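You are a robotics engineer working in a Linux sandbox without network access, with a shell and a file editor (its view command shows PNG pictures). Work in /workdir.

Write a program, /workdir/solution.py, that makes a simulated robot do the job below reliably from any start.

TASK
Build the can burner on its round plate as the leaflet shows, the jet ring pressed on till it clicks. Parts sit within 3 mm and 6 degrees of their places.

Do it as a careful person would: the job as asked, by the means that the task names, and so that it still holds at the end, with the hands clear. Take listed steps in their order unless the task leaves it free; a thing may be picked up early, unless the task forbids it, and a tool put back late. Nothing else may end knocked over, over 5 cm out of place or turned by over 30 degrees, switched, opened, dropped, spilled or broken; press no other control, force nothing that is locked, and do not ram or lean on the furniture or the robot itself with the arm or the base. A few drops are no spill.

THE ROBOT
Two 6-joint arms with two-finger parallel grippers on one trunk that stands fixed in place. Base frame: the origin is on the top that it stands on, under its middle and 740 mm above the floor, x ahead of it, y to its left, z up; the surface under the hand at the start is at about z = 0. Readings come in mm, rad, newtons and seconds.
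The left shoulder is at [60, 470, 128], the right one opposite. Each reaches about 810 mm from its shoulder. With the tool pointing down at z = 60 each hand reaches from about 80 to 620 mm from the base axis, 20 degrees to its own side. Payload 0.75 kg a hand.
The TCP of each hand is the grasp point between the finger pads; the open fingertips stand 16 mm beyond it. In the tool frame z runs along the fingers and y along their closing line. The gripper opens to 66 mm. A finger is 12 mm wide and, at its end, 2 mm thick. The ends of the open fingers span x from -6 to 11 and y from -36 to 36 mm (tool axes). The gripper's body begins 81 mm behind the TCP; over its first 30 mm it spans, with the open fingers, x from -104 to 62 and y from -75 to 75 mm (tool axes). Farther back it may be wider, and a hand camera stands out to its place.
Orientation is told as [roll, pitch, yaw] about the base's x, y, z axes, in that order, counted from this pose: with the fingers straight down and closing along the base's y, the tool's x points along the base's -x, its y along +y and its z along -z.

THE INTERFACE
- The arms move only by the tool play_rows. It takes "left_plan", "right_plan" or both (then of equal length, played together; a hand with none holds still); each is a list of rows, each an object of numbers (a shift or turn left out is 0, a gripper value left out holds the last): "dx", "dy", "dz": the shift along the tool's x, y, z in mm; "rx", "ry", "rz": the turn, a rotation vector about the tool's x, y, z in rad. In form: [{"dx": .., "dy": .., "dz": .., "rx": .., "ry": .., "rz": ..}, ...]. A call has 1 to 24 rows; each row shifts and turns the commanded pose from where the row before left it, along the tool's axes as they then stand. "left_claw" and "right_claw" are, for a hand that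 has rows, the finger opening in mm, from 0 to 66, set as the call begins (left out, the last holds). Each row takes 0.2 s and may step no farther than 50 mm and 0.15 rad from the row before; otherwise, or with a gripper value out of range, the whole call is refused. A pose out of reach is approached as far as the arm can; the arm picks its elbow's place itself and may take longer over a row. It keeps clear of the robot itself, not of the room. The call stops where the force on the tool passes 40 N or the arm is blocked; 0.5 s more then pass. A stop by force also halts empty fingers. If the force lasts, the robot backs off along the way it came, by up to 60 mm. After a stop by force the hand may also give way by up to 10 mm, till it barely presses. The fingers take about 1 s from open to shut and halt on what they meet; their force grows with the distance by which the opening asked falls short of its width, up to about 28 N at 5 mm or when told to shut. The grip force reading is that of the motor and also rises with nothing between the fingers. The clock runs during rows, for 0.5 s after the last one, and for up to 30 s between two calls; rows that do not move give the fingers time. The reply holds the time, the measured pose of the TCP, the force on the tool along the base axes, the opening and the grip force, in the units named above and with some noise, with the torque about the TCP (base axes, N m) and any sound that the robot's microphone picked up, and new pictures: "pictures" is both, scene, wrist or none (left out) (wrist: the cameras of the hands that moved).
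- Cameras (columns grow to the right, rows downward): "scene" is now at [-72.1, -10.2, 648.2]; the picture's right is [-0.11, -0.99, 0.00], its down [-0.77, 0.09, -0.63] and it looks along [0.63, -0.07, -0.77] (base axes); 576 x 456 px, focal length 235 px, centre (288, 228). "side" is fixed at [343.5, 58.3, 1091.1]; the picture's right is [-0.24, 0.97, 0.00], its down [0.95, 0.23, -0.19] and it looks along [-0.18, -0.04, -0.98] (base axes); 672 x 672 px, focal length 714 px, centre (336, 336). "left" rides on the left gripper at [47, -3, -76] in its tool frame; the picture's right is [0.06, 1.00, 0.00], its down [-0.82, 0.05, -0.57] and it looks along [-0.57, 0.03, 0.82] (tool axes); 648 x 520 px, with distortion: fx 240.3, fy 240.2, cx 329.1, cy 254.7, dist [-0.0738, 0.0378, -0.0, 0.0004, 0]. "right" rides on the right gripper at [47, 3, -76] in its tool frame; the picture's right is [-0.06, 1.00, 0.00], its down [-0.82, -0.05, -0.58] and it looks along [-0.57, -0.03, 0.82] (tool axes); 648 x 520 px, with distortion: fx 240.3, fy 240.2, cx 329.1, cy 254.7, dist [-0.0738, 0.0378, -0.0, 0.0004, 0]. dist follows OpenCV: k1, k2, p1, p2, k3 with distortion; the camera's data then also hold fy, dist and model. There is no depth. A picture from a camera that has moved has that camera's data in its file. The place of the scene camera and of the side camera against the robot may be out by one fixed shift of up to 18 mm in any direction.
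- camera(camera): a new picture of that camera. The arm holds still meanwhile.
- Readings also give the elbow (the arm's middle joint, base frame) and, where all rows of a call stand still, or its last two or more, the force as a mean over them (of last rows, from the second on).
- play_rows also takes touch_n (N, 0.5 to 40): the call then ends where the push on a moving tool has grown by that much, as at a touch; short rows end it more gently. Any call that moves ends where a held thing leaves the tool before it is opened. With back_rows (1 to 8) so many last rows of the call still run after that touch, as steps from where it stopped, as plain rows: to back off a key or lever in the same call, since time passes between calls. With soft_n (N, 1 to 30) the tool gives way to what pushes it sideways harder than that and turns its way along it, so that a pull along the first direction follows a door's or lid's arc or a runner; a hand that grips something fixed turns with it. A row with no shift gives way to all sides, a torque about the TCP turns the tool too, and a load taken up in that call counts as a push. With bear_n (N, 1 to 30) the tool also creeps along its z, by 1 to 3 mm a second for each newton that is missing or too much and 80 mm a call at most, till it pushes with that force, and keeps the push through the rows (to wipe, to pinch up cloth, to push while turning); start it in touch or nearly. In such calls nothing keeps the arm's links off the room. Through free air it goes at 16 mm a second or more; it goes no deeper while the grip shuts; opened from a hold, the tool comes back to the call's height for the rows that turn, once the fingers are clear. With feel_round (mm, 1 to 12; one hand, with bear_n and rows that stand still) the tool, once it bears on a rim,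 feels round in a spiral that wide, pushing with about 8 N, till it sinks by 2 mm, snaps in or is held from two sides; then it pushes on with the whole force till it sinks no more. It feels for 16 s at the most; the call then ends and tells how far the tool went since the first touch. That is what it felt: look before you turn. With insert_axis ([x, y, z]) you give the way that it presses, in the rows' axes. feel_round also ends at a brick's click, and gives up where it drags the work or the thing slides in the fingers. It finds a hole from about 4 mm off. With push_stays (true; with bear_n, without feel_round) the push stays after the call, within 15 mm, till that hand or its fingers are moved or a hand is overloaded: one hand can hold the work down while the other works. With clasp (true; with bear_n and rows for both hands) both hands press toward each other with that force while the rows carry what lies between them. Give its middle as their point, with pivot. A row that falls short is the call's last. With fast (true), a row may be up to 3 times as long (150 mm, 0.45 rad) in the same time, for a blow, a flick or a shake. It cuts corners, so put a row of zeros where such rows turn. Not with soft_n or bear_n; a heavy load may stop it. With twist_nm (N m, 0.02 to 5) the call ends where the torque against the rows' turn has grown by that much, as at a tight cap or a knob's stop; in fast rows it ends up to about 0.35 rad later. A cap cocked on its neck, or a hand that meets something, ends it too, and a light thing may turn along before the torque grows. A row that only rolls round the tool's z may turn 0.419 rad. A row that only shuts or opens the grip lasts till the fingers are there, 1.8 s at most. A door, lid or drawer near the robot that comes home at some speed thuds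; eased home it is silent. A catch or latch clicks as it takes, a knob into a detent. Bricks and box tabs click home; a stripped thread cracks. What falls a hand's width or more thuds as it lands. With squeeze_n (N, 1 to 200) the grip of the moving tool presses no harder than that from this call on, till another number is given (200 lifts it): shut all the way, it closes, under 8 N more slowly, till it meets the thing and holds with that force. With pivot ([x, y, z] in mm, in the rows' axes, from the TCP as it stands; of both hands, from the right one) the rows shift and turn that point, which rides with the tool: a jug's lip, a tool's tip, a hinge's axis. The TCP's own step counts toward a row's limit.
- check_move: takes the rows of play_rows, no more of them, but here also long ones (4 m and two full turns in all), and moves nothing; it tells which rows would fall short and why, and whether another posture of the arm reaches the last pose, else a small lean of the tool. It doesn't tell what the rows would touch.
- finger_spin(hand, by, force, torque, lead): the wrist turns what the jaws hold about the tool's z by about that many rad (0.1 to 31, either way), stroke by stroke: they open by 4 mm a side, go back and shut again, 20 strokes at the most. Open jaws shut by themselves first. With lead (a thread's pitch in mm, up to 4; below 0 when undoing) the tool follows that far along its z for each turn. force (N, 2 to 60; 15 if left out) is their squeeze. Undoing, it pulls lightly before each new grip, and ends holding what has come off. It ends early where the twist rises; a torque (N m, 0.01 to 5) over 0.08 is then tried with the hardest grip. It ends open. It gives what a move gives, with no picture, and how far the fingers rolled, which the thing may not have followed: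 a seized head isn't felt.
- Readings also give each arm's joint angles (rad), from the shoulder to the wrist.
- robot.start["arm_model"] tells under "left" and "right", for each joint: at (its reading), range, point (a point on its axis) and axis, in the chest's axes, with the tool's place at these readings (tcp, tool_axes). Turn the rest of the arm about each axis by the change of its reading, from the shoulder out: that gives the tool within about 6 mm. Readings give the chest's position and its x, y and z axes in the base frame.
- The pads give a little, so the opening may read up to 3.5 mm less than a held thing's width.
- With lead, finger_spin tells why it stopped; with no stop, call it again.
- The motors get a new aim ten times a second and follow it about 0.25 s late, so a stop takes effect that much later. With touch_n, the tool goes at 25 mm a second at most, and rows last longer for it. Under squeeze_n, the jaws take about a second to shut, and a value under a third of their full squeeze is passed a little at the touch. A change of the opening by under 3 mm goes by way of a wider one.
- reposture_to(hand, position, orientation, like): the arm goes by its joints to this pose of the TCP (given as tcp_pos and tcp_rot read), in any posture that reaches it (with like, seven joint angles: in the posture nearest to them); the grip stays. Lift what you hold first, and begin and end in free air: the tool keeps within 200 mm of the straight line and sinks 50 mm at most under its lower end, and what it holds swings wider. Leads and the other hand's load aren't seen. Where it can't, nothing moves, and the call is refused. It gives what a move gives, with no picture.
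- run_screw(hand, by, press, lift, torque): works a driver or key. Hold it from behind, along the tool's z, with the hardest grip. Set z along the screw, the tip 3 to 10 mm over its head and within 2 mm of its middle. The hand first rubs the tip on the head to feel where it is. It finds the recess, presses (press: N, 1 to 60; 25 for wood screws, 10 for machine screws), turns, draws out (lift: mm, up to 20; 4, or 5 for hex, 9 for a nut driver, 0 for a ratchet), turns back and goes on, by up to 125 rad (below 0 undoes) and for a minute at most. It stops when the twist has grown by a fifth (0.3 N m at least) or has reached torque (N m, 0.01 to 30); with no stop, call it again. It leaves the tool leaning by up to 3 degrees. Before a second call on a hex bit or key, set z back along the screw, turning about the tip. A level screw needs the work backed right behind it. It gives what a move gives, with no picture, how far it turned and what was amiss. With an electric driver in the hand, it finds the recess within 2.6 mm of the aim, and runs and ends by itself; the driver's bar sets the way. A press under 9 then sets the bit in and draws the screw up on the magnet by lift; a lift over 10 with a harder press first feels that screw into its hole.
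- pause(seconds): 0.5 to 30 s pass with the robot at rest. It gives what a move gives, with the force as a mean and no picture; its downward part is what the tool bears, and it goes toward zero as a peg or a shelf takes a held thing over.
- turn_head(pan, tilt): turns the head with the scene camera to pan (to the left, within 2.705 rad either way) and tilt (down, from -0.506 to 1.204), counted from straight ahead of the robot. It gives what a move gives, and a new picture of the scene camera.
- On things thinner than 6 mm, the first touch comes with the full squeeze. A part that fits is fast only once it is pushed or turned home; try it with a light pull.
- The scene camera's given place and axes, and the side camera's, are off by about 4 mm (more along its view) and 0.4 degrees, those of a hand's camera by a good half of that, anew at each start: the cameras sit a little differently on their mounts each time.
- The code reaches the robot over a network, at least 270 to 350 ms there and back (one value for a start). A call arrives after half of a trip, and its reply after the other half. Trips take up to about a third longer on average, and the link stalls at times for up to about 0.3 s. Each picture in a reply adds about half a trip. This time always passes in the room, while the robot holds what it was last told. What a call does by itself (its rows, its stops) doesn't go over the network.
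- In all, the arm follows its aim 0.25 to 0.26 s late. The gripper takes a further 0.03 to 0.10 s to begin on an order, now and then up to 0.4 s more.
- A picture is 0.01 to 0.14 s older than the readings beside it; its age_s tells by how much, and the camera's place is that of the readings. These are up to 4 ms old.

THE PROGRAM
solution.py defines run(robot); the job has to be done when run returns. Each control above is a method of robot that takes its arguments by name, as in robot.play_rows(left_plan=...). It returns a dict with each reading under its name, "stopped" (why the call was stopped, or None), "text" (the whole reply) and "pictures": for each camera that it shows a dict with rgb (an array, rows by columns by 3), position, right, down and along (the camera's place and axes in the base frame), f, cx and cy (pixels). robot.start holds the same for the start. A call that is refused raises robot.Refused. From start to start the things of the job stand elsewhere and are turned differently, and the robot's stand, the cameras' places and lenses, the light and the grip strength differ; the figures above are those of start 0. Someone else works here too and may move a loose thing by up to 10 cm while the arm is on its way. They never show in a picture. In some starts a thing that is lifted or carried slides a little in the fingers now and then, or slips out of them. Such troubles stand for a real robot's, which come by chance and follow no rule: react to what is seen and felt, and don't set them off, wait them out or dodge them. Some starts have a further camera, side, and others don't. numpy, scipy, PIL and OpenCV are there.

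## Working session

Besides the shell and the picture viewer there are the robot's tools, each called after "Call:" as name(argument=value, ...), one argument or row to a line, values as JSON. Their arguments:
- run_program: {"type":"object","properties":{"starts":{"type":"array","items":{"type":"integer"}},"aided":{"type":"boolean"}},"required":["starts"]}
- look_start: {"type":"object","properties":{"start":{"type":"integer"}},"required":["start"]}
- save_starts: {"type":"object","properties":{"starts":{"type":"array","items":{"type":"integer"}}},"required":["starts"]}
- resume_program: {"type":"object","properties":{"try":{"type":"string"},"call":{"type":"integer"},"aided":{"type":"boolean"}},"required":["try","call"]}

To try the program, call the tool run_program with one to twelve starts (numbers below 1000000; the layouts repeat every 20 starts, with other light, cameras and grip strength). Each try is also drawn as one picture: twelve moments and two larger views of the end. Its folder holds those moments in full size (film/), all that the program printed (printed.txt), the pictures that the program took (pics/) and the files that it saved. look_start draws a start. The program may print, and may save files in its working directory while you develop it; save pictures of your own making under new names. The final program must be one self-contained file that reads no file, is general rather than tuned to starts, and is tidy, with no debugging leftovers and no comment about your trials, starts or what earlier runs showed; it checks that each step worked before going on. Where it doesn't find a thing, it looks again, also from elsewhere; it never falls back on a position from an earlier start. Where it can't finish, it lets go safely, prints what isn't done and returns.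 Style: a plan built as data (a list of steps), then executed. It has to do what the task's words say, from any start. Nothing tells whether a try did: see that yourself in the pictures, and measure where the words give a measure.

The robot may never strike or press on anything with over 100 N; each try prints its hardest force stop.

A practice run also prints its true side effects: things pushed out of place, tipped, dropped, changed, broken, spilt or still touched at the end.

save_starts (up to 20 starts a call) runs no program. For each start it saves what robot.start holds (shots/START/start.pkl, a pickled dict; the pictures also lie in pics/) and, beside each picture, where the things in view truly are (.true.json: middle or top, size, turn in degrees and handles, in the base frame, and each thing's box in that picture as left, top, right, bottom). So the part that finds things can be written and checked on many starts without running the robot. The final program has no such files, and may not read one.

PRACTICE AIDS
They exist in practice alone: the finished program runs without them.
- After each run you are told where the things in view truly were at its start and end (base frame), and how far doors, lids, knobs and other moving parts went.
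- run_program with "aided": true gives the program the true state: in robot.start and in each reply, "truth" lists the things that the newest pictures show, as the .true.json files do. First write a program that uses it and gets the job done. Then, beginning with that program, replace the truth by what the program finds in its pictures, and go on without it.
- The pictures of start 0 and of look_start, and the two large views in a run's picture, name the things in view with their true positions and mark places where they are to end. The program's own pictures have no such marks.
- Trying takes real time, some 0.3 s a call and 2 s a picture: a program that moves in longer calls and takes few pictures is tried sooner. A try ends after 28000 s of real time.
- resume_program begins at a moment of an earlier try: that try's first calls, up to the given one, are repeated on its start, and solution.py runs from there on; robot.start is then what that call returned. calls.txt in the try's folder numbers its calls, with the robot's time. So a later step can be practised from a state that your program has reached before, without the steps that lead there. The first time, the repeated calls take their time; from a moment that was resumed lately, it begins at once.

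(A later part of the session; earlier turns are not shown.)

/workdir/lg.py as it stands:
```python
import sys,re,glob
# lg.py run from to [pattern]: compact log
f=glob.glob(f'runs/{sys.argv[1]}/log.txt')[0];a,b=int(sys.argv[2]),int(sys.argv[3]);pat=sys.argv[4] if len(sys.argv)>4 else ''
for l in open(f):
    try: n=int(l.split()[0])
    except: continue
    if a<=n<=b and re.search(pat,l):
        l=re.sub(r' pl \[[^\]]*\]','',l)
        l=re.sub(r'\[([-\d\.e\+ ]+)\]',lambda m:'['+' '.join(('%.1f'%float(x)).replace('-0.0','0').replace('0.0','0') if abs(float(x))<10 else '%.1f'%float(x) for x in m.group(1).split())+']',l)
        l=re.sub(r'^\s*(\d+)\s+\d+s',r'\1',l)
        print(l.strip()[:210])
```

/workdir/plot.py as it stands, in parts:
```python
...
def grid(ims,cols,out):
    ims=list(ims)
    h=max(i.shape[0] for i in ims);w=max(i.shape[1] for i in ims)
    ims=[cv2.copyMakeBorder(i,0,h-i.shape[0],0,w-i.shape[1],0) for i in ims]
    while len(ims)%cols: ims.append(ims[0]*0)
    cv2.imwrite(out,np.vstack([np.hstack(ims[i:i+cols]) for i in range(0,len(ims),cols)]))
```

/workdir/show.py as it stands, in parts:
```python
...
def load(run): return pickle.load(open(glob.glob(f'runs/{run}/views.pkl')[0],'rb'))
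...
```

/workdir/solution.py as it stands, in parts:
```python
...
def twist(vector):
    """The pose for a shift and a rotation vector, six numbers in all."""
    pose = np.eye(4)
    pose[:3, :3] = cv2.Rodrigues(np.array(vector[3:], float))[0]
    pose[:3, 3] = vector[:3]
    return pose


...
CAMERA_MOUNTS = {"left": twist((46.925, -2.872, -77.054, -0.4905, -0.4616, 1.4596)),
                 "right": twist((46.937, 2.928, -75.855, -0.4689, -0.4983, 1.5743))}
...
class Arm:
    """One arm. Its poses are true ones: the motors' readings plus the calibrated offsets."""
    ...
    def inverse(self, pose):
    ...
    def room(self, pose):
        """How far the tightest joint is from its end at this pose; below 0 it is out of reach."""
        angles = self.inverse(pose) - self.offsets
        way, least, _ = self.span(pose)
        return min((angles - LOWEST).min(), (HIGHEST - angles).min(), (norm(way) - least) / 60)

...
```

Call:
run_program(
  starts=[104,105,108,112,113,114,115,116,117,118,119],
)

```text
start 104: the program ran to its end; ended at 588 s after 191 calls; force stops 0; side effects: none; picture: runs/026_start104/film.png
truly, at the start (base frame, mm): blue fuel cup middle [381.0, 365.0, 18.0], turned -46.0 degrees; black felt wick middle [440.0, 209.0, 22.0], turned -33.0 degrees; copper inner wall middle [292.0, 331.0, 26.0], turned 50.0 degrees; brass filler plug middle [182.0, -33.0, 15.0], turned 15.0 degrees; steel pot support middle [355.0, -120.0, 48.0], turned -90.0 degrees; brass pot support middle [430.0, -120.0, 48.0], turned -90.0 degrees; red jet ring middle [181.0, -186.0, 21.0], turned 102.0 degrees; steel priming plate middle [309.0, 80.0, 20.0], turned -90.0 degrees; can burner board middle [344.0, 80.0, 12.0], turned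 -90.0 degrees; can burner leaflet middle [604.0, 80.0, 133.0], turned -90.0 degrees
truly, at the end (base frame, mm): blue fuel cup middle [309.0, 80.0, 26.0], turned -73.0 degrees; black felt wick middle [310.0, 80.0, 33.0], turned -57.0 degrees; copper inner wall middle [310.0, 80.0, 37.0], turned 32.0 degrees; brass filler plug middle [309.0, 79.0, 60.0], turned -92.0 degrees; steel pot support middle [309.0, 80.0, 56.0], turned -90.0 degrees; brass pot support middle [309.0, 80.0, 56.0], turned -180.0 degrees; red jet ring middle [309.0, 80.0, 42.0], turned 53.0 degrees; teal pack towel middle [165.0, -662.0, 21.0], its own corners [[261.0, -581.0, 1.0], [236.0, -655.0, 1.0], [125.0, -764.0, 18.0], [182.0, -591.0, 7.0]], 22% lying open; blue bandana middle [470.0, -668.0, 25.0], its own corners [[526.0, -628.0, 38.0], [613.0, -643.0, 8.0], [357.0, -646.0, 91.0], [341.0, -705.0, 0.0]], 21% lying open; steel priming plate middle [309.0, 80.0, 20.0], turned -90.0 degrees; can burner board middle [344.0, 80.0, 12.0], turned -90.0 degrees
The can burner is built.

start 105: the program ran to its end; ended at 670 s after 203 calls; force stops 0; side effects: none; picture: runs/026_start105/film.png
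truly, at the start (base frame, mm): blue fuel cup middle [174.0, 132.0, 14.0], turned -42.0 degrees; black felt wick middle [294.0, 317.0, 22.0], turned -86.0 degrees; copper inner wall middle [217.0, 253.0, 26.0], turned 42.0 degrees; brass filler plug middle [179.0, -23.0, 11.0], turned 22.0 degrees; steel pot support middle [355.0, -220.0, 48.0], turned -90.0 degrees; brass pot support middle [430.0, -220.0, 48.0], turned -90.0 degrees; red jet ring middle [239.0, -154.0, 24.0], turned 57.0 degrees; steel priming plate middle [309.0, -20.0, 20.0], turned -90.0 degrees; can burner board middle [344.0, -20.0, 12.0], turned -90.0 degrees; can burner leaflet middle [607.0, -8.0, 133.0], turned -90.0 degrees
truly, at the end (base frame, mm): blue fuel cup middle [309.0, -21.0, 26.0], turned 17.0 degrees; black felt wick middle [309.0, -20.0, 33.0], turned -93.0 degrees; copper inner wall middle [308.0, -20.0, 37.0], turned 83.0 degrees; brass filler plug middle [309.0, -20.0, 60.0], turned 38.0 degrees; steel pot support middle [309.0, -20.0, 56.0], turned -90.0 degrees; brass pot support middle [308.0, -20.0, 56.0], turned 180.0 degrees; red jet ring middle [309.0, -21.0, 42.0], turned 44.0 degrees; steel priming plate middle [309.0, -20.0, 20.0], turned -90.0 degrees; teal pack towel middle [165.0, -762.0, 21.0], its own corners [[261.0, -681.0, 1.0], [236.0, -755.0, 1.0], [125.0, -864.0, 18.0], [182.0, -691.0, 7.0]], 22% lying open; can burner board middle [344.0, -20.0, 12.0], turned -90.0 degrees; blue bandana middle [470.0, -768.0, 25.0], its own corners [[526.0, -728.0, 38.0], [613.0, -743.0, 8.0], [357.0, -746.0, 91.0], [341.0, -805.0, 0.0]], 21% lying open
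Trouble: the blue fuel cup lies so that no hand can take it.
Trouble: the blue fuel cup lies so that no hand can take it.
Trouble: the blue fuel cup lies so that no hand can take it.
Trouble: the blue fuel cup lies so that no hand can take it.
Trouble: the blue fuel cup lies so that no hand can take it.
The can burner is built.

start 108: the program ran to its end; ended at 602 s after 199 calls; force stops 0; side effects: none; picture: runs/026_start108/film.png
truly, at the start (base frame, mm): blue fuel cup middle [311.0, 296.0, 18.0], turned -39.0 degrees; black felt wick middle [391.0, 276.0, 22.0], turned -171.0 degrees; copper inner wall middle [379.0, 175.0, 26.0], turned 159.0 degrees; brass filler plug middle [257.0, -180.0, 19.0], turned -21.0 degrees; steel pot support middle [305.0, -120.0, 48.0], turned -90.0 degrees; brass pot support middle [380.0, -120.0, 48.0], turned -90.0 degrees; red jet ring middle [125.0, 116.0, 20.0], turned -137.0 degrees; blue bandana middle [420.0, -668.0, 25.0], its own corners [[476.0, -628.0, 38.0], [563.0, -643.0, 8.0], [307.0, -646.0, 91.0], [291.0, -705.0, 0.0]], 21% lying open; can burner leaflet middle [554.0, 80.0, 133.0], turned -90.0 degrees; teal pack towel middle [115.0, -662.0, 21.0], its own corners [[211.0, -581.0, 1.0], [186.0, -655.0, 1.0], [75.0, -764.0, 18.0], [132.0, -591.0, 7.0]], 22% lying open; can burner board middle [294.0, 80.0, 12.0], turned -90.0 degrees; steel priming plate middle [259.0, 80.0, 20.0], turned -90.0 degrees
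truly, at the end (base frame, mm): blue fuel cup middle [259.0, 80.0, 26.0], turned -53.0 degrees; black felt wick middle [260.0, 81.0, 33.0], turned 162.0 degrees; copper inner wall middle [260.0, 80.0, 37.0], turned 126.0 degrees; brass filler plug middle [259.0, 80.0, 60.0], turned 24.0 degrees; steel pot support middle [259.0, 79.0, 56.0], turned -90.0 degrees; brass pot support middle [258.0, 80.0, 56.0], turned -180.0 degrees; red jet ring middle [259.0, 80.0, 42.0], turned -45.0 degrees; blue bandana middle [420.0, -668.0, 25.0], its own corners [[476.0, -628.0, 38.0], [563.0, -643.0, 8.0], [307.0, -646.0, 91.0], [291.0, -705.0, 0.0]], 21% lying open; teal pack towel middle [115.0, -662.0, 21.0], its own corners [[211.0, -581.0, 1.0], [186.0, -655.0, 1.0], [75.0, -764.0, 18.0], [132.0, -591.0, 7.0]], 22% lying open; steel priming plate middle [259.0, 80.0, 20.0], turned -90.0 degrees; can burner board middle [294.0, 80.0, 12.0], turned -90.0 degrees; can burner leaflet middle [554.0, 80.0, 133.0], turned -90.0 degrees
The can burner is built.

start 112: the program ran to its end; ended at 665 s after 204 calls; force stops 0; side effects: none; picture: runs/026_start112/film.png
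truly, at the start (base frame, mm): blue fuel cup middle [374.0, 37.0, 18.0], turned 100.0 degrees; black felt wick middle [342.0, 271.0, 22.0], turned -55.0 degrees; copper inner wall middle [155.0, 46.0, 26.0], turned 140.0 degrees; brass filler plug middle [404.0, -34.0, 19.0], turned -80.0 degrees; steel pot support middle [305.0, -170.0, 48.0], turned -90.0 degrees; brass pot support middle [380.0, -170.0, 48.0], turned -90.0 degrees; red jet ring middle [441.0, -235.0, 24.0], turned -130.0 degrees; can burner board middle [294.0, 30.0, 12.0], turned -90.0 degrees; steel priming plate middle [259.0, 30.0, 20.0], turned -90.0 degrees; can burner leaflet middle [558.0, 43.0, 133.0], turned -91.0 degrees
truly, at the end (base frame, mm): blue fuel cup middle [259.0, 30.0, 26.0], turned 83.0 degrees; black felt wick middle [259.0, 30.0, 33.0], turned -72.0 degrees; copper inner wall middle [259.0, 30.0, 37.0], turned 155.0 degrees; brass filler plug middle [259.0, 30.0, 60.0], turned -66.0 degrees; steel pot support middle [259.0, 29.0, 56.0], turned -90.0 degrees; brass pot support middle [259.0, 30.0, 56.0], turned 180.0 degrees; red jet ring middle [259.0, 30.0, 42.0], turned 168.0 degrees; blue bandana middle [420.0, -718.0, 25.0], its own corners [[476.0, -678.0, 38.0], [564.0, -693.0, 8.0], [307.0, -696.0, 91.0], [291.0, -755.0, 0.0]], 21% lying open; teal pack towel middle [115.0, -712.0, 21.0], its own corners [[212.0, -631.0, 1.0], [186.0, -705.0, 1.0], [75.0, -814.0, 18.0], [132.0, -641.0, 7.0]], 22% lying open; steel priming plate middle [259.0, 30.0, 20.0], turned -90.0 degrees; can burner board middle [294.0, 30.0, 12.0], turned -90.0 degrees
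The can burner is built.

start 113: the program ran to its end; ended at 633 s after 195 calls; force stops 0; side effects: none; picture: runs/026_start113/film.png
truly, at the start (base frame, mm): blue fuel cup middle [355.0, 177.0, 18.0], turned 118.0 degrees; black felt wick middle [108.0, 94.0, 22.0], turned -66.0 degrees; copper inner wall middle [255.0, 98.0, 26.0], turned -106.0 degrees; brass filler plug middle [353.0, -71.0, 19.0], turned -115.0 degrees; steel pot support middle [255.0, -220.0, 48.0], turned -90.0 degrees; brass pot support middle [330.0, -220.0, 48.0], turned -90.0 degrees; red jet ring middle [115.0, -278.0, 24.0], turned 8.0 degrees; can burner leaflet middle [514.0, 17.0, 133.0], turned -89.0 degrees; can burner board middle [244.0, -20.0, 12.0], turned -90.0 degrees; steel priming plate middle [209.0, -20.0, 20.0], turned -90.0 degrees
truly, at the end (base frame, mm): blue fuel cup middle [209.0, -20.0, 26.0], turned 63.0 degrees; black felt wick middle [209.0, -20.0, 33.0], turned -53.0 degrees; copper inner wall middle [210.0, -20.0, 37.0], turned -136.0 degrees; brass filler plug middle [209.0, -20.0, 60.0], turned -114.0 degrees; steel pot support middle [209.0, -20.0, 56.0], turned -90.0 degrees; brass pot support middle [209.0, -20.0, 56.0], turned 0.0 degrees; red jet ring middle [209.0, -20.0, 42.0], turned 7.0 degrees; blue bandana middle [370.0, -768.0, 25.0], its own corners [[426.0, -728.0, 38.0], [514.0, -743.0, 8.0], [257.0, -746.0, 91.0], [241.0, -805.0, 0.0]], 21% lying open; can burner board middle [244.0, -20.0, 12.0], turned -90.0 degrees; steel priming plate middle [209.0, -20.0, 20.0], turned -90.0 degrees; can burner leaflet middle [514.0, 17.0, 133.0], turned -89.0 degrees
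Trouble: the blue fuel cup is not where it was.
The can burner is built.

start 114: the program ran to its end; ended at 619 s after 200 calls; force stops 0; side effects: none; picture: runs/026_start114/film.png
truly, at the start (base frame, mm): blue fuel cup middle [137.0, -107.0, 9.0], turned -168.0 degrees; black felt wick middle [455.0, 175.0, 22.0], turned 50.0 degrees; copper inner wall middle [425.0, 14.0, 26.0], turned -83.0 degrees; brass filler plug middle [186.0, 94.0, 16.0], turned 57.0 degrees; steel pot support middle [355.0, -120.0, 48.0], turned -90.0 degrees; brass pot support middle [430.0, -120.0, 48.0], turned -90.0 degrees; red jet ring middle [202.0, -238.0, 24.0], turned -133.0 degrees; steel priming plate middle [309.0, 80.0, 20.0], turned -90.0 degrees; can burner board middle [344.0, 80.0, 12.0], turned -90.0 degrees; can burner leaflet middle [611.0, 111.0, 133.0], turned -92.0 degrees
truly, at the end (base frame, mm): blue fuel cup middle [309.0, 80.0, 26.0], turned 162.0 degrees; black felt wick middle [310.0, 80.0, 33.0], turned 2.0 degrees; copper inner wall middle [310.0, 80.0, 37.0], turned -55.0 degrees; brass filler plug middle [309.0, 80.0, 60.0], turned 143.0 degrees; steel pot support middle [309.0, 79.0, 56.0], turned -90.0 degrees; brass pot support middle [308.0, 80.0, 56.0], turned 180.0 degrees; red jet ring middle [309.0, 80.0, 42.0], turned -146.0 degrees; teal pack towel middle [165.0, -662.0, 21.0], its own corners [[261.0, -581.0, 1.0], [236.0, -655.0, 1.0], [125.0, -764.0, 18.0], [182.0, -591.0, 7.0]], 22% lying open; blue bandana middle [470.0, -668.0, 25.0], its own corners [[526.0, -628.0, 38.0], [613.0, -643.0, 8.0], [357.0, -646.0, 91.0], [341.0, -705.0, 0.0]], 21% lying open; steel priming plate middle [309.0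, 80.0, 20.0], turned -90.0 degrees; can burner board middle [344.0, 80.0, 12.0], turned -90.0 degrees; can burner leaflet middle [611.0, 111.0, 133.0], turned -92.0 degrees
The can burner is built.

start 115: the program ran to its end; ended at 619 s after 194 calls; force stops 0; side effects: none; picture: runs/026_start115/film.png
truly, at the start (base frame, mm): blue fuel cup middle [341.0, -11.0, 18.0], turned 140.0 degrees; black felt wick middle [162.0, 273.0, 22.0], turned -144.0 degrees; copper inner wall middle [284.0, 235.0, 26.0], turned -52.0 degrees; brass filler plug middle [125.0, -260.0, 19.0], turned -56.0 degrees; steel pot support middle [255.0, -220.0, 48.0], turned -90.0 degrees; brass pot support middle [330.0, -220.0, 48.0], turned -90.0 degrees; red jet ring middle [74.0, -107.0, 20.0], turned 22.0 degrees; can burner leaflet middle [517.0, -39.0, 133.0], turned -91.0 degrees; can burner board middle [244.0, -20.0, 12.0], turned -90.0 degrees; steel priming plate middle [209.0, -20.0, 20.0], turned -90.0 degrees; black spacer middle [373.0, -80.0, 719.0], turned -90.0 degrees
truly, at the end (base frame, mm): blue fuel cup middle [209.0, -20.0, 26.0], turned 140.0 degrees; black felt wick middle [209.0, -21.0, 33.0], turned -22.0 degrees; copper inner wall middle [209.0, -21.0, 37.0], turned -58.0 degrees; brass filler plug middle [209.0, -20.0, 60.0], turned -27.0 degrees; steel pot support middle [209.0, -21.0, 56.0], turned -90.0 degrees; brass pot support middle [209.0, -20.0, 56.0], turned 0.0 degrees; red jet ring middle [209.0, -20.0, 42.0], turned -69.0 degrees; blue bandana middle [370.0, -768.0, 25.0], its own corners [[426.0, -728.0, 38.0], [514.0, -743.0, 8.0], [257.0, -746.0, 91.0], [241.0, -805.0, 0.0]], 21% lying open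; can burner board middle [244.0, -20.0, 12.0], turned -90.0 degrees; can burner leaflet middle [517.0, -39.0, 133.0], turned -91.0 degrees; steel priming plate middle [209.0, -20.0, 20.0], turned -90.0 degrees
The can burner is built.

start 116: the program ran to its end; ended at 664 s after 203 calls; force stops 0; side effects: none; picture: runs/026_start116/film.png
truly, at the start (base frame, mm): blue fuel cup middle [421.0, 47.0, 18.0], turned -69.0 degrees; black felt wick middle [241.0, 354.0, 22.0], turned 16.0 degrees; copper inner wall middle [181.0, 50.0, 22.0], turned 28.0 degrees; brass filler plug middle [298.0, -208.0, 19.0], turned -158.0 degrees; steel pot support middle [355.0, -120.0, 48.0], turned -90.0 degrees; brass pot support middle [430.0, -120.0, 48.0], turned -90.0 degrees; red jet ring middle [203.0, -202.0, 24.0], turned 74.0 degrees; steel priming plate middle [309.0, 80.0, 20.0], turned -90.0 degrees; can burner board middle [344.0, 80.0, 12.0], turned -90.0 degrees; can burner leaflet middle [617.0, -1.0, 133.0], turned -91.0 degrees
truly, at the end (base frame, mm): blue fuel cup middle [309.0, 80.0, 26.0], turned -92.0 degrees; black felt wick middle [309.0, 80.0, 33.0], turned 74.0 degrees; copper inner wall middle [309.0, 80.0, 37.0], turned 144.0 degrees; brass filler plug middle [310.0, 80.0, 60.0], turned -144.0 degrees; steel pot support middle [309.0, 80.0, 56.0], turned -90.0 degrees; brass pot support middle [308.0, 80.0, 56.0], turned 180.0 degrees; red jet ring middle [309.0, 80.0, 42.0], turned 54.0 degrees; teal pack towel middle [165.0, -662.0, 21.0], its own corners [[261.0, -581.0, 1.0], [236.0, -655.0, 1.0], [125.0, -764.0, 18.0], [182.0, -591.0, 7.0]], 22% lying open; blue bandana middle [470.0, -668.0, 25.0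], its own corners [[526.0, -628.0, 38.0], [613.0, -643.0, 8.0], [357.0, -646.0, 91.0], [341.0, -705.0, 0.0]], 21% lying open; steel priming plate middle [309.0, 80.0, 20.0], turned -90.0 degrees; can burner board middle [344.0, 80.0, 12.0], turned -90.0 degrees
Trouble: the blue fuel cup is not where it was.
The can burner is built.

start 117: the program ran to its end; ended at 586 s after 190 calls; force stops 0; side effects: none; picture: runs/026_start117/film.png
truly, at the start (base frame, mm): blue fuel cup middle [162.0, -156.0, 9.0], turned -81.0 degrees; black felt wick middle [413.0, 154.0, 22.0], turned -155.0 degrees; copper inner wall middle [206.0, 230.0, 26.0], turned -106.0 degrees; brass filler plug middle [287.0, -142.0, 19.0], turned -171.0 degrees; steel pot support middle [355.0, -220.0, 48.0], turned -90.0 degrees; brass pot support middle [430.0, -220.0, 48.0], turned -90.0 degrees; red jet ring middle [173.0, 18.0, 20.0], turned 37.0 degrees; steel priming plate middle [309.0, -20.0, 20.0], turned -90.0 degrees; can burner board middle [344.0, -20.0, 12.0], turned -90.0 degrees; can burner leaflet middle [610.0, -15.0, 133.0], turned -89.0 degrees
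truly, at the end (base frame, mm): blue fuel cup middle [310.0, -20.0, 26.0], turned -96.0 degrees; copper inner wall middle [310.0, -19.0, 37.0], turned -108.0 degrees; brass filler plug middle [310.0, -19.0, 60.0], turned -129.0 degrees; steel pot support middle [309.0, -19.0, 56.0], turned -90.0 degrees; brass pot support middle [309.0, -20.0, 56.0], turned 180.0 degrees; red jet ring middle [310.0, -20.0, 42.0], turned -100.0 degrees; steel priming plate middle [309.0, -20.0, 20.0], turned -90.0 degrees; can burner board middle [344.0, -20.0, 12.0], turned -90.0 degrees; teal pack towel middle [165.0, -762.0, 21.0], its own corners [[261.0, -681.0, 1.0], [236.0, -755.0, 1.0], [125.0, -864.0, 18.0], [182.0, -691.0, 7.0]], 22% lying open; blue bandana middle [470.0, -768.0, 25.0], its own corners [[526.0, -728.0, 38.0], [613.0, -743.0, 8.0], [357.0, -746.0, 91.0], [341.0, -805.0, 0.0]], 21% lying open
Trouble: the brass filler plug has shifted.
The can burner is built.

start 118: the program ran to its end; ended at 689 s after 212 calls; force stops 0; side effects: none; picture: runs/026_start118/film.png
truly, at the start (base frame, mm): blue fuel cup middle [63.0, 88.0, 9.0], turned -21.0 degrees; black felt wick middle [198.0, 223.0, 22.0], turned -21.0 degrees; copper inner wall middle [356.0, 96.0, 26.0], turned -26.0 degrees; brass filler plug middle [99.0, -154.0, 19.0], turned -164.0 degrees; steel pot support middle [255.0, -170.0, 48.0], turned -90.0 degrees; brass pot support middle [330.0, -170.0, 48.0], turned -90.0 degrees; red jet ring middle [170.0, -94.0, 24.0], turned 69.0 degrees; can burner leaflet middle [509.0, 88.0, 133.0], turned -90.0 degrees; can burner board middle [244.0, 30.0, 12.0], turned -90.0 degrees; steel priming plate middle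 [209.0, 30.0, 20.0], turned -90.0 degrees
truly, at the end (base frame, mm): blue fuel cup middle [209.0, 31.0, 26.0], turned 85.0 degrees; black felt wick middle [209.0, 31.0, 33.0], turned -2.0 degrees; copper inner wall middle [209.0, 31.0, 37.0], turned 3.0 degrees; brass filler plug middle [209.0, 31.0, 60.0], turned -148.0 degrees; steel pot support middle [209.0, 30.0, 56.0], turned -90.0 degrees; brass pot support middle [209.0, 30.0, 56.0], turned 0.0 degrees; red jet ring middle [209.0, 31.0, 42.0], turned 100.0 degrees; blue bandana middle [370.0, -718.0, 25.0], its own corners [[426.0, -678.0, 38.0], [514.0, -693.0, 8.0], [257.0, -696.0, 91.0], [241.0, -755.0, 0.0]], 21% lying open; can burner leaflet middle [509.0, 88.0, 133.0], turned -90.0 degrees; steel priming plate middle [209.0, 30.0, 20.0], turned -90.0 degrees; can burner board middle [244.0, 30.0, 12.0], turned -90.0 degrees; teal pack towel middle [65.0, -712.0, 21.0], its own corners [[162.0, -631.0, 1.0], [136.0, -705.0, 1.0], [25.0, -814.0, 18.0], [82.0, -641.0, 7.0]], 22% lying open
The can burner is built.

start 119: the program ran to its end; ended at 598 s after 205 calls; force stops 0; side effects: none; picture: runs/026_start119/film.png
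truly, at the start (base frame, mm): blue fuel cup middle [142.0, 148.0, 9.0], turned 175.0 degrees; black felt wick middle [366.0, 275.0, 22.0], turned 93.0 degrees; copper inner wall middle [237.0, 181.0, 26.0], turned 104.0 degrees; brass filler plug middle [230.0, -227.0, 19.0], turned 167.0 degrees; steel pot support middle [355.0, -120.0, 48.0], turned -90.0 degrees; brass pot support middle [430.0, -120.0, 48.0], turned -90.0 degrees; red jet ring middle [321.0, -245.0, 24.0], turned 102.0 degrees; steel priming plate middle [309.0, 80.0, 20.0], turned -90.0 degrees; can burner board middle [344.0, 80.0, 12.0], turned -90.0 degrees; can burner leaflet middle [610.0, 95.0, 133.0], turned -89.0 degrees
truly, at the end (base frame, mm): blue fuel cup middle [309.0, 80.0, 26.0], turned -172.0 degrees; black felt wick middle [309.0, 80.0, 33.0], turned 76.0 degrees; copper inner wall middle [309.0, 80.0, 37.0], turned 100.0 degrees; brass filler plug middle [309.0, 79.0, 60.0], turned -174.0 degrees; steel pot support middle [309.0, 80.0, 56.0], turned -90.0 degrees; brass pot support middle [309.0, 80.0, 56.0], turned 180.0 degrees; red jet ring middle [309.0, 80.0, 42.0], turned 119.0 degrees; teal pack towel middle [165.0, -662.0, 21.0], its own corners [[262.0, -581.0, 1.0], [236.0, -655.0, 1.0], [125.0, -764.0, 18.0], [182.0, -591.0, 7.0]], 22% lying open; blue bandana middle [470.0, -668.0, 25.0], its own corners [[526.0, -628.0, 38.0], [614.0, -643.0, 8.0], [357.0, -646.0, 91.0], [341.0, -705.0, 0.0]], 21% lying open; steel priming plate middle [309.0, 80.0, 20.0], turned -90.0 degrees; can burner board middle [344.0, 80.0, 12.0], turned -90.0 degrees; can burner leaflet middle [610.0, 95.0, 133.0], turned -89.0 degrees
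The can burner is built.
```

```bash
cd /workdir && python3 lg.py 026_start105 18 60 'detect|grip|exam|TROU|stock' | awk '!s[$0]++' | cut -c1-170 | head -50;  python3 lg.py 026_start117 180 200 'check|TROU|detect'; python3 lg.py 026_start105 0 25 'cal'
```

```text
18 stock ring [243.0 -153.0] 0.62 brass [436.0 -220.0] 0.63 wick [300.0 319.0] 0.53 cup [177.0 134.0] 0.48 steel [360.0 -220.0] 0.45 wall [222.0 255.0] 0.46
18 detect plug 0.38 [182.0 -21.0 10.0] t22 0.19 [251.0 -161.0 14.0] t27
20 stock ring [241.0 -153.0] 0.59 brass [436.0 -220.0] 0.09 wick [301.0 333.0] 0.53 cup [174.0 134.0] 0.37 steel [360.0 -220.0] 0.11 wall [219.0 260.0] 0.65 plug [179.0 -
20 detect plug 0.55 [179.0 -22.0 4.0] t3 0.20 [433.0 -158.0 19.0] t26
24 stock ring [241.0 -153.0] 0.21 brass [446.0 -240.0] 0.41 wick [296.0 320.0] 0.58 steel [360.0 -220.0] 0.27 wall [218.0 255.0] 0.44 plug [179.0 -22.0] 0.16 cup [176.0 1
24 detect cup 0.48 [183.0 124.0 -3.0] t31 0.39 [176.0 134.0 7.0] t15
24 grip cup None
25 stock ring [241.0 -153.0] 0.27 brass [449.0 -242.0] 0.42 wick [295.0 319.0] 0.62 steel [360.0 -220.0] 0.28 wall [217.0 254.0] 0.44 plug [179.0 -22.0] 0.15
25 detect cup 0.46 [175.0 132.0 20.0] t177 0.23 [500.0 -414.0 13.0] t21
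25 grip cup None
26 stock ring [241.0 -153.0] 0.30 brass [448.0 -241.0] 0.42 wick [296.0 320.0] 0.58 steel [360.0 -220.0] 0.27 wall [218.0 255.0] 0.44 plug [179.0 -22.0] 0.14 cup [176.0 1
26 detect cup 0.51 [182.0 127.0 2.0] t166 0.30 [485.0 -428.0 16.0] t21
26 grip cup None
27 stock ring [241.0 -153.0] 0.29 brass [449.0 -243.0] 0.42 wick [296.0 320.0] 0.18 steel [360.0 -220.0] 0.27 wall [217.0 254.0] 0.44 plug [179.0 -22.0] 0.15
27 detect cup 0.48 [181.0 125.0 -2.0] t29 0.26 [256.0 -9.0 29.0] t90
27 grip cup None
28 stock ring [241.0 -153.0] 0.29 brass [450.0 -244.0] 0.43 wick [295.0 319.0] 0.60 steel [360.0 -220.0] 0.27 wall [217.0 255.0] 0.44 plug [179.0 -22.0] 0.16 cup [176.0 1
28 detect cup 0.45 [181.0 125.0 -3.0] t29 0.26 [570.0 -516.0 7.0] t13
28 grip cup None
29 stock ring [241.0 -153.0] 0.29 brass [441.0 -233.0] 0.45 wick [295.0 319.0] 0.61 steel [360.0 -220.0] 0.28 wall [217.0 255.0] 0.44 plug [179.0 -22.0] 0.14 cup [176.0 1
29 detect cup 0.37 [176.0 134.0 5.0] t19 0.29 [481.0 -282.0 24.0] t89
29 grip cup ('left', 'tip [0 1.3 11.3] lean 15', 0.0)
30 examine cup [174.4 132.1 11.1] axis [-12.8 0.2] cup 0.48/162
31 examine cup [174.5 131.6 12.9] axis [-11.7 -0.8] cup 0.44/174
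32 examine cup [174.4 131.1 12.3] axis [-11.5 -0.3] cup 0.46/174
33 examine cup [173.9 131.8 13.7] axis [-10.7 -1.5] cup 0.44/173
34 examine cup [173.8 131.2 13.1] axis [-11.5 -0.5] cup 0.44/173
45 stock ring [241.0 -153.0] 0.16 brass [441.0 -233.0] 0.08 steel [360.0 -220.0] 0.14 wall [217.0 254.0] 0.44 plug [179.0 -22.0] 0.10 wick [295.0 319.0] 0.57
45 detect wick 0.58 [295.0 319.0 8.0] t0 0.17 [379.0 386.0 22.0] t98
45 grip wick ('left', 'tip [0 1.3 15.8] lean 15', 0.0)
46 examine wick [294.0 318.3 21.4] axis [0 -0.1] wick 0.69/176
47 examine wick [293.9 318.1 22.0] axis [-0.2 0.2] wick 0.69/179
48 examine wick [294.0 318.1 22.1] axis [-0.2 0.2] wick 0.68/180
49 examine wick [293.9 318.2 22.1] axis [-0.2 0.2] wick 0.68/182
50 examine wick [293.8 318.1 22.2] axis [-0.2 0.1] wick 0.66/180
185 check brass True [0 0.5 0.1 -0.1 0 -0.2] rate 0.58
186 check ring True [0.8 0.7 0.4 -0.1 0 0] rate 0.51
186 check plug False [-2.7 -6.0 7.5 -3.6 -4.3 0] rate 0.34
187 check brass True [0 0.4 0.2 -0.1 -0.1 -0.2] rate 0.58
188 check plug True [0.1 -0.2 0.1 0.3 -0.3 0] rate 0.31
189 check ring True [0.8 0.5 0.4 -0.3 0 0] rate 0.58
189 check plug True [0.1 -0.2 -0.2 0.1 -0.1 0] rate 0.29
189 check steel True [-0.2 0.3 0.3 -0.1 0 0] rate 0.60
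189 check brass True [0 0.4 0.2 -0.1 0 -0.2] rate 0.57
16 cal left [-0.3 0.4 -0.1 1.7 0.3 0.5] [-0.7 -0.9 1.4 -0.1 0.2 0.1] [309.5 -18.5 9.0 0 0 0]
16 cal right [-0.6 0 0.1 2.0 -0.3 -0.2] [1.1 0.5 1.0 -0.1 -0.1 -0.1] [309.5 -18.5 9.0 0 0 0]
```

```bash
cd /workdir && python3 show.py 026_start105 24 25 26 29 30 33 026_start117 186 189
```

```text
(no output)
```

View /workdir/v/a.png

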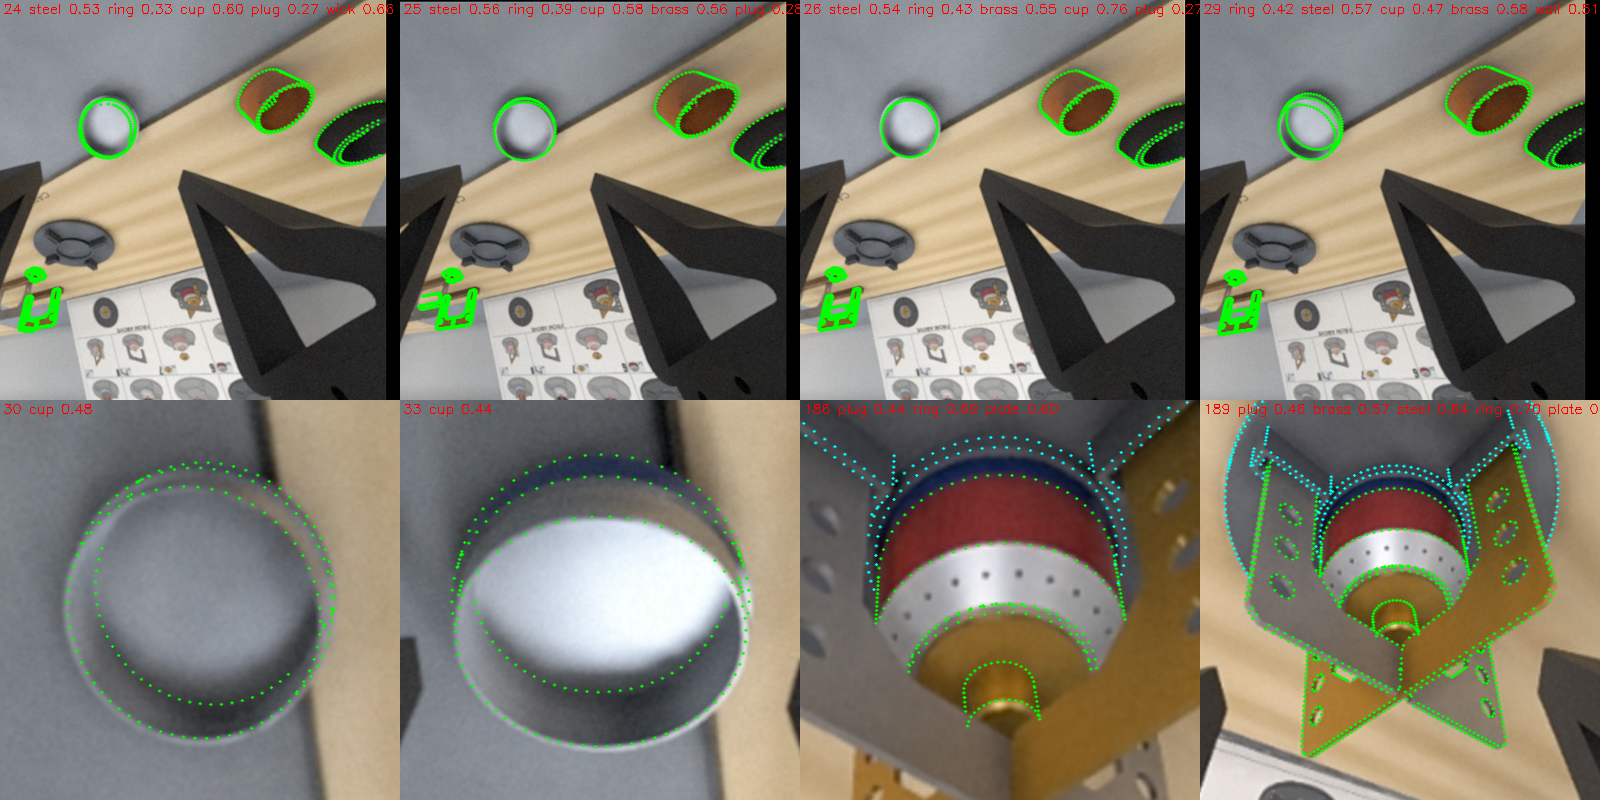

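```bash
cd /workdir && ls runs/025_start104 runs/025_start104/pics | head -20; ls runs/025_start104/pics | wc -l; sed -n 160,200p runs/025_start104/calls.txt | cut -c1-200
```

```text
runs/025_start104:
calls.txt
film
film.png
pics
printed.txt
solution.py

runs/025_start104/pics:
000_left.json
000_left.png
000_right.json
000_right.png
000_scene.json
000_scene.png
000_side.json
000_side.png
003_scene.json
003_scene.png
004_left.json
396
160 530.1 s play_rows
161 532.9 s play_rows
162 534.7 s play_rows
163 536.6 s play_rows
164 538.4 s play_rows
165 540.2 s play_rows
166 542.7 s play_rows
167 545.4 s play_rows
168 551.7 s play_rows
169 555.6 s play_rows
170 561.2 s play_rows
171 561.8 s camera
172 564.0 s play_rows
173 564.5 s camera
174 566.9 s play_rows
175 567.5 s camera
176 569.7 s play_rows
177 570.2 s camera
178 572.5 s play_rows
179 573.0 s camera
180 575.2 s play_rows
181 575.8 s camera
182 577.9 s play_rows
183 578.5 s camera
184 580.7 s play_rows
185 581.3 s camera
186 583.7 s play_rows
187 584.2 s camera
188 586.2 s play_rows
189 586.8 s camera
190 590.4 s play_rows
191 590.9 s camera
192 596.7 s play_rows
193 602.8 s play_rows
194 606.6 s play_rows
195 608.5 s play_rows
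196 610.4 s play_rows
197 612.2 s play_rows
198 614.1 s play_rows
199 615.9 s play_rows
200 618.4 s play_rows
```

```bash
cd /workdir && for r in 026_start104 026_start108 026_start114 026_start116 026_start119; do echo $r; python3 lg.py $r 0 300 'held brass|grip brass' | sed 's/ d \[[^]]*\]//; s/ plate.*//; s/held brass w [0-9.]*//' | tr '\n' ';' | cut -c1-1100; echo; done
```

```text
026_start104
152 grip brass ('right', 'tip [0 -24.5 64.5] lean 30', 2.8);160  rel [117.0 -202.6 -7.2] [4.3 1.3] F 5.5;161  rel [115.0 -206.2 16.3] [4.8 2.0] F -7.8;165  rel [-4.6 -1.5 34.2] [2.7 0.3] F 4.9;167  rel [0.6 -2.5 32.5] [0.6 0.4] F -0.6;169  rel [-1.6 -0.1 25.5] [0.5 0.1] F 1.0;171  rel [-1.3 -1.3 17.8] [0.7 0.5] F 1.0;173  rel [-0.4 -0.5 38.7] [0.3 -0.2] F -3.9;175  rel [-0.5 0.1 31.9] [0.3 -0.5] F 1.8;177  rel [0.5 0.9 27.5] [0.2 -0.9] F -1.0;179  rel [-0.5 0.5 18.5] [0.4 -0.5] F 3.9;181  rel [0.2 0.6 8.6] [0.1 -0.4] F 1.9;183  rel [-0.4 0.3 1.2] [0.2 -0.5] F 4.4;185  rel [-0.2 0.9 0.4] [-0.1 -0.5] F 8.1;

026_start108
164 grip brass ('right', 'tip [0 -24.5 64.5] lean 30', 2.8);172  rel [122.4 -198.9 -8.7] [1.9 -0.3] F 6.4;173  rel [119.5 -202.2 13.9] [2.8 0.3] F -8.0;177  rel [-2.4 0.3 40.0] [-0.8 0.8] F 4.7;179  rel [-1.2 -1.4 29.4] [-0.7 0.8] F 1.8;181  rel [-0.6 0.4 26.9] [-0.8 0.3] F 0.8;183  rel [-0.8 -0.2 21.2] [-0.7 0.2] F -1.1;185  rel [-1.1 -0.3 14.1] [-0.6 0.2] F 0.2;187  rel [-0.7 0.5 10.6] [-0.7 -0.4] F 0.5;189  rel [-0.7 0.3 5.1] [0.1 -0.5] F 1.8;191  rel [-0.7 -0.6 0.6] [0.4 0] F 3.9;

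026_start114
162 grip brass ('right', 'tip [0 -24.5 64.5] lean 30', 2.8);170  rel [119.4 -200.6 -6.4] [1.4 -0.4] F 6.2;171  rel [117.2 -205.1 16.3] [2.1 0.3] F -8.3;175  rel [-1.6 -1.4 32.6] [1.4 0.4] F 4.3;177  rel [-1.4 -2.8 30.7] [1.9 0.7] F -5.5;179  rel [-0.7 0.7 26.8] [1.7 0.1] F 2.8;181  rel [-0.9 -0.1 21.1] [1.8 0] F 1.7;183  rel [-1.1 0.3 16.2] [1.8 -0.3] F 2.0;185  rel [-0.6 0.8 12.1] [1.7 -0.7] F 2.2;187  rel [-0.6 -0.2 10.8] [2.0 -0.5] F -2.7;189  rel [0.6 0.3 4.7] [0.8 -0.6] F 1.0;191  rel [0.5 0.5 3.1] [0.7 -0.7] F -1.0;193  rel [-0.6 -0.4 0.9] [0.6 -0.4] F 3.5;

026_start116
162 grip brass ('right', 'tip [0 -24.5 64.5] lean 30', 2.8);170  rel [118.8 -199.8 -9.7] [1.9 -0.3] F 3.8;171  rel [115.8 -204.0 11.8] [2.9 0.4] F -7.8;175  rel [-4.6 0.6 40.3] [-0.1 0.3] F 1.0;177  rel [-3.4 0.8 33.4] [0.5 0.2] F 2.1;179  rel [-1.7 -0.1 27.3] [0.5 0.1] F 1.7;181  rel [-1.3 0.9 23.9] [0.4 -0.3] F 2.3;183  rel [-1.1 -1.1 35.2] [0.3 0.2] F -5.3;185  rel [-1.1 1.1 29.9] [0.3 -0.4] F 3.0;187  rel [-0.6 -0.4 21.8] [0.2 -0.1] F -4.2;189  rel [-0.7 1.0 19.8] [0.3 -0.4] F 2.1;191  rel [-2.9 -1.0 13.4] [0.7 0.1] F 2.1;193  rel [0.2 0.2 9.1] [0.1 0] F -0.6;195  rel [-1.1 0.4 1.9] [0.8 0.1] F 1.7;197  rel [-1.2 1.1 0.2] [0.5 -0.2] F 1.6;

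026_start119
170 grip brass ('right', 'tip [0 -24.5 64.5] lean 30', 2.8);178  rel [120.4 -199.7 -9.2] [1.5 -0.3] F 4.6;179  rel [118.2 -202.8 12.9] [2.3 0.7] F -7.8;183  rel [-2.5 1.4 40.0] [0.7 0.8] F 3.6;185  rel [-1.3 -0.1 30.2] [0.7 0.5] F 2.0;187  rel [0.9 -0.7 28.5] [0.6 0.2] F 3.2;189  rel [-0.8 -0.3 22.3] [0.5 0.3] F 1.6;191  rel [-1.0 0.1 15.5] [0.6 -0.3] F 0.9;193  rel [0.4 1.4 12.5] [0.2 -0.5] F 2.7;195  rel [-0.6 -0.9 6.7] [0.6 0.2] F -3.5;197  rel [-0.1 -0.4 3.5] [0.5 0] F 1.0;199  rel [-0.2 -0.2 0.3] [0.4 -0.2] F 1.5;
```

```bash
cd /workdir && python3 - <<'E'
import json,glob,numpy as np
from solution import *
class R: start=dict(right_tcp_pos=[300,-150,200],right_tcp_rot=[0,0,0])
a=Arm(R,'right')
for run in '025_start104','025_start108':
  print(run)
  for f in sorted(glob.glob(f'runs/{run}/pics/*_right.json')):
    n=int(f.split('/')[-1][:3])
    if 160<n<195:
        p=json.load(open(f));ax=np.array([p[k] for k in('right','down','along')]).T
        T=twist([*p['position'],*Rotation.from_matrix(ax).as_rotvec()])@inv(CAMERA_MOUNTS['right'])
        if T[1,3]>0: print(n,T[:3,3],a.inverse(T),round(a.room(T),2))
E
```

```text
025_start104
172 [304.3   79.16 133.23] [ 1.1   0.79  0.69  0.16  1.42 -0.49] 0.17
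178 [304.81  79.76 126.67] [ 1.1   0.78  0.73  0.16  1.39 -0.49] 0.21
180 [304.98  80.63 121.62] [ 1.09  0.78  0.75  0.18  1.37 -0.5 ] 0.23
182 [306.2   79.93 116.52] [ 1.09  0.77  0.78  0.17  1.34 -0.5 ] 0.26
184 [305.95  80.33 112.45] [ 1.1   0.77  0.8   0.17  1.32 -0.5 ] 0.28
187 [305.74  80.82 105.46] [ 1.1   0.77  0.82  0.18  1.3  -0.51] 0.3
189 [305.94  80.96 104.4 ] [ 1.1   0.77  0.82  0.18  1.29 -0.51] 0.3
025_start108
168 [254.56  82.74 128.35] [ 1.2   0.7   0.87  0.11  1.34 -0.36] 0.35
174 [254.08  80.34 130.2 ] [ 1.19  0.69  0.87  0.11  1.35 -0.38] 0.35
176 [255.24  82.7  128.82] [ 1.19  0.69  0.88  0.11  1.33 -0.38] 0.36
178 [256.26  83.19 121.56] [ 1.2   0.69  0.9   0.11  1.3  -0.37] 0.38
181 [255.    82.31 110.16] [ 1.2   0.69  0.94  0.11  1.26 -0.38] 0.42
183 [255.29  82.85 105.84] [ 1.2   0.69  0.96  0.11  1.24 -0.38] 0.44
191 [222.34  49.18 133.09] [ 1.35  0.4   1.4  -0.28  0.95  0.7 ] 0.75
```

```bash
cd /workdir && ls runs/025_start108/pics | grep png | sed -n '165,190p' | tr '\n' ' '; ls runs/025_start104/pics | grep png | sed -n '150,196p' | tr '\n' ' '; sed -n 165,200p runs/025_start108/calls.txt | tr '\n' ';'; python3 - <<'E'
import json,glob,numpy as np
from solution import *
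class R: start=dict(right_tcp_pos=[300,-150,200],right_tcp_rot=[0,0,0])
a=Arm(R,'right')
for run in '025_start104','025_start108':
  print(run)
  for f in sorted(glob.glob(f'runs/{run}/pics/*_right.json')):
    n=int(f.split('/')[-1][:3])
    if 130<n<165:
        p=json.load(open(f));ax=np.array([p[k] for k in('right','down','along')]).T
        T=twist([*p['position'],*Rotation.from_matrix(ax).as_rotvec()])@inv(CAMERA_MOUNTS['right'])
        if T[1,3]>0: print(n,T[:3,3],a.inverse(T),round(a.room(T),2))
E
```

```text
240_right.png 241_left.png 242_right.png 243_left.png 244_right.png 245_left.png 246_right.png 247_left.png 248_right.png 249_left.png 250_right.png 251_left.png 252_right.png 253_left.png 254_right.png 255_left.png 256_right.png 257_left.png 263_right.png 264_right.png 218_left.png 219_right.png 220_left.png 221_right.png 222_left.png 223_right.png 224_left.png 225_right.png 226_left.png 227_right.png 228_left.png 229_right.png 230_left.png 231_right.png 232_left.png 236_right.png 237_right.png 238_right.png 239_right.png 240_right.png 241_right.png 244_right.png 246_right.png 248_left.png 249_left.png 250_left.png 251_left.png 252_left.png 253_left.png 255_left.png 256_left.png 257_left.png 259_left.png 260_right.png 261_right.png 262_left.png 263_right.png 264_left.png 265_right.png 266_left.png 267_right.png 268_left.png 269_right.png 270_left.png 272_right.png 273_left.png 274_right.png 165 531.2 s play_rows;166 531.8 s camera;167 534.2 s play_rows;168 534.8 s camera;169 540.7 s play_rows;170 546.6 s play_rows;171 549.7 s play_rows;172 551.5 s play_rows;173 553.4 s play_rows;174 555.2 s play_rows;175 557.1 s play_rows;176 559.0 s play_rows;177 561.4 s play_rows;178 564.1 s play_rows;179 569.0 s play_rows;180 575.9 s play_rows;181 580.4 s play_rows;182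 593.7 s play_rows;183 597.5 s play_rows;184 600.4 s play_rows;185 602.2 s play_rows;186 604.1 s play_rows;187 605.9 s play_rows;188 607.8 s play_rows;189 610.4 s play_rows;190 613.1 s play_rows;191 619.2 s play_rows;192 622.7 s play_rows;193 628.2 s play_rows;194 628.8 s camera;195 631.1 s play_rows;196 631.7 s camera;197 633.8 s play_rows;198 634.4 s camera;199 636.6 s play_rows;200 637.1 s camera;025_start104
151 [304.86  75.62 109.86] [1.15 0.63 1.08 0.01 1.05 0.11] 0.54
152 [304.99  76.49 105.34] [1.15 0.63 1.09 0.01 1.03 0.11] 0.54
153 [305.23  76.77  99.98] [1.15 0.64 1.1  0.01 1.01 0.11] 0.53
154 [305.39  77.25  92.72] [1.15 0.64 1.11 0.01 0.99 0.11] 0.53
155 [305.49  77.44  87.81] [1.15 0.65 1.13 0.01 0.97 0.11] 0.52
157 [305.53  78.42  83.92] [1.15 0.65 1.13 0.01 0.96 0.11] 0.52
160 [285.53  54.22 122.39] [ 1.21  0.48  1.31 -0.18  0.91  0.52] 0.69
025_start108
146 [254.26  82.29 104.87] [ 1.22  0.68  0.98  0.04  1.22 -0.08] 0.46
148 [254.04  81.69  96.44] [ 1.22  0.68  1.    0.04  1.19 -0.08] 0.48
149 [254.75  83.05  93.38] [ 1.22  0.68  1.02  0.04  1.17 -0.08] 0.49
150 [255.37  83.32  88.06] [ 1.22  0.69  1.03  0.04  1.16 -0.08] 0.48
151 [255.27  82.82  82.66] [ 1.22  0.69  1.04  0.04  1.14 -0.08] 0.48
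152 [255.2   83.52  78.51] [ 1.22  0.69  1.05  0.04  1.13 -0.08] 0.48
155 [234.89  58.89 118.02] [ 1.33  0.45  1.37 -0.28  0.91  0.69] 0.71
```

```bash
cd /workdir && python3 - <<'E'
import json,glob,numpy as np
from solution import *
class R: start=dict(right_tcp_pos=[300,-150,200],right_tcp_rot=[0,0,0])
a=Arm(R,'right')
for run in '025_start104','025_start108':
  print(run)
  for f in sorted(glob.glob(f'runs/{run}/pics/*_right.json')):
    n=int(f.split('/')[-1][:3])
    if 194<n<235:
        p=json.load(open(f));ax=np.array([p[k] for k in('right','down','along')]).T
        T=twist([*p['position'],*Rotation.from_matrix(ax).as_rotvec()])@inv(CAMERA_MOUNTS['right'])
        if T[1,3]>0: print(n,T[:3,3],a.inverse(T).round(3).tolist(),round(a.room(T),2))
E
```

```text
025_start104
195 [274.13  42.26 143.79] [1.231, 0.41, 1.355, -0.194, 0.935, 0.534] 0.74
209 [267.42  80.65 135.27] [1.368, 0.804, 0.709, -0.482, 1.5, 1.35] 0.19
213 [269.6   79.44 124.51] [1.366, 0.807, 0.74, -0.489, 1.477, 1.368] 0.22
215 [269.7   78.97 114.54] [1.365, 0.809, 0.769, -0.49, 1.454, 1.388] 0.25
217 [269.9   79.38 122.61] [1.365, 0.807, 0.747, -0.49, 1.471, 1.376] 0.23
219 [269.75  80.49 120.41] [1.365, 0.807, 0.754, -0.488, 1.46, 1.38] 0.23
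221 [271.6   78.97 111.55] [1.362, 0.806, 0.785, -0.489, 1.436, 1.396] 0.26
223 [270.78  78.48 108.77] [1.363, 0.798, 0.809, -0.492, 1.418, 1.403] 0.29
225 [270.75  78.98 103.61] [1.367, 0.8, 0.827, -0.504, 1.4, 1.42] 0.31
227 [272.66  79.41 107.76] [1.353, 0.796, 0.81, -0.468, 1.406, 1.395] 0.29
229 [273.31  79.94 105.88] [1.351, 0.799, 0.812, -0.467, 1.4, 1.395] 0.29
231 [270.45  79.47 143.15] [1.363, 0.777, 0.735, -0.486, 1.478, 1.363] 0.22
025_start108
```

```bash
cd /workdir && python3 - <<'E'
import cv2,numpy as np,glob
from plot import grid
ims=[]
for run,ns in (('025_start104',(216,222,226,228,230,232)),('025_start108',(179,180,182,184,185))):
    for n in ns:
        for f in glob.glob(f'runs/{run}/pics/{n}_left.png'):
            im=cv2.imread(f)[50:270,214:434];im=cv2.resize(im,(400,400),interpolation=cv2.INTER_CUBIC);cv2.putText(im,run[-3:]+' %d'%n,(3,13),0,.5,(0,0,255),1);ims.append(im)
grid(ims[:10],5,'v/a.png')
E
ls runs/025_start108/pics | grep png | sed -n '118,140p' | tr '\n' ' '
```

```text
173_left.png 174_right.png 175_left.png 176_right.png 177_left.png 178_right.png 180_left.png 181_right.png 182_left.png 183_right.png 184_left.png 191_right.png 192_right.png 194_left.png 196_left.png 197_left.png 198_left.png 199_left.png 200_left.png 201_left.png 202_left.png 203_left.png 205_left.png 
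```

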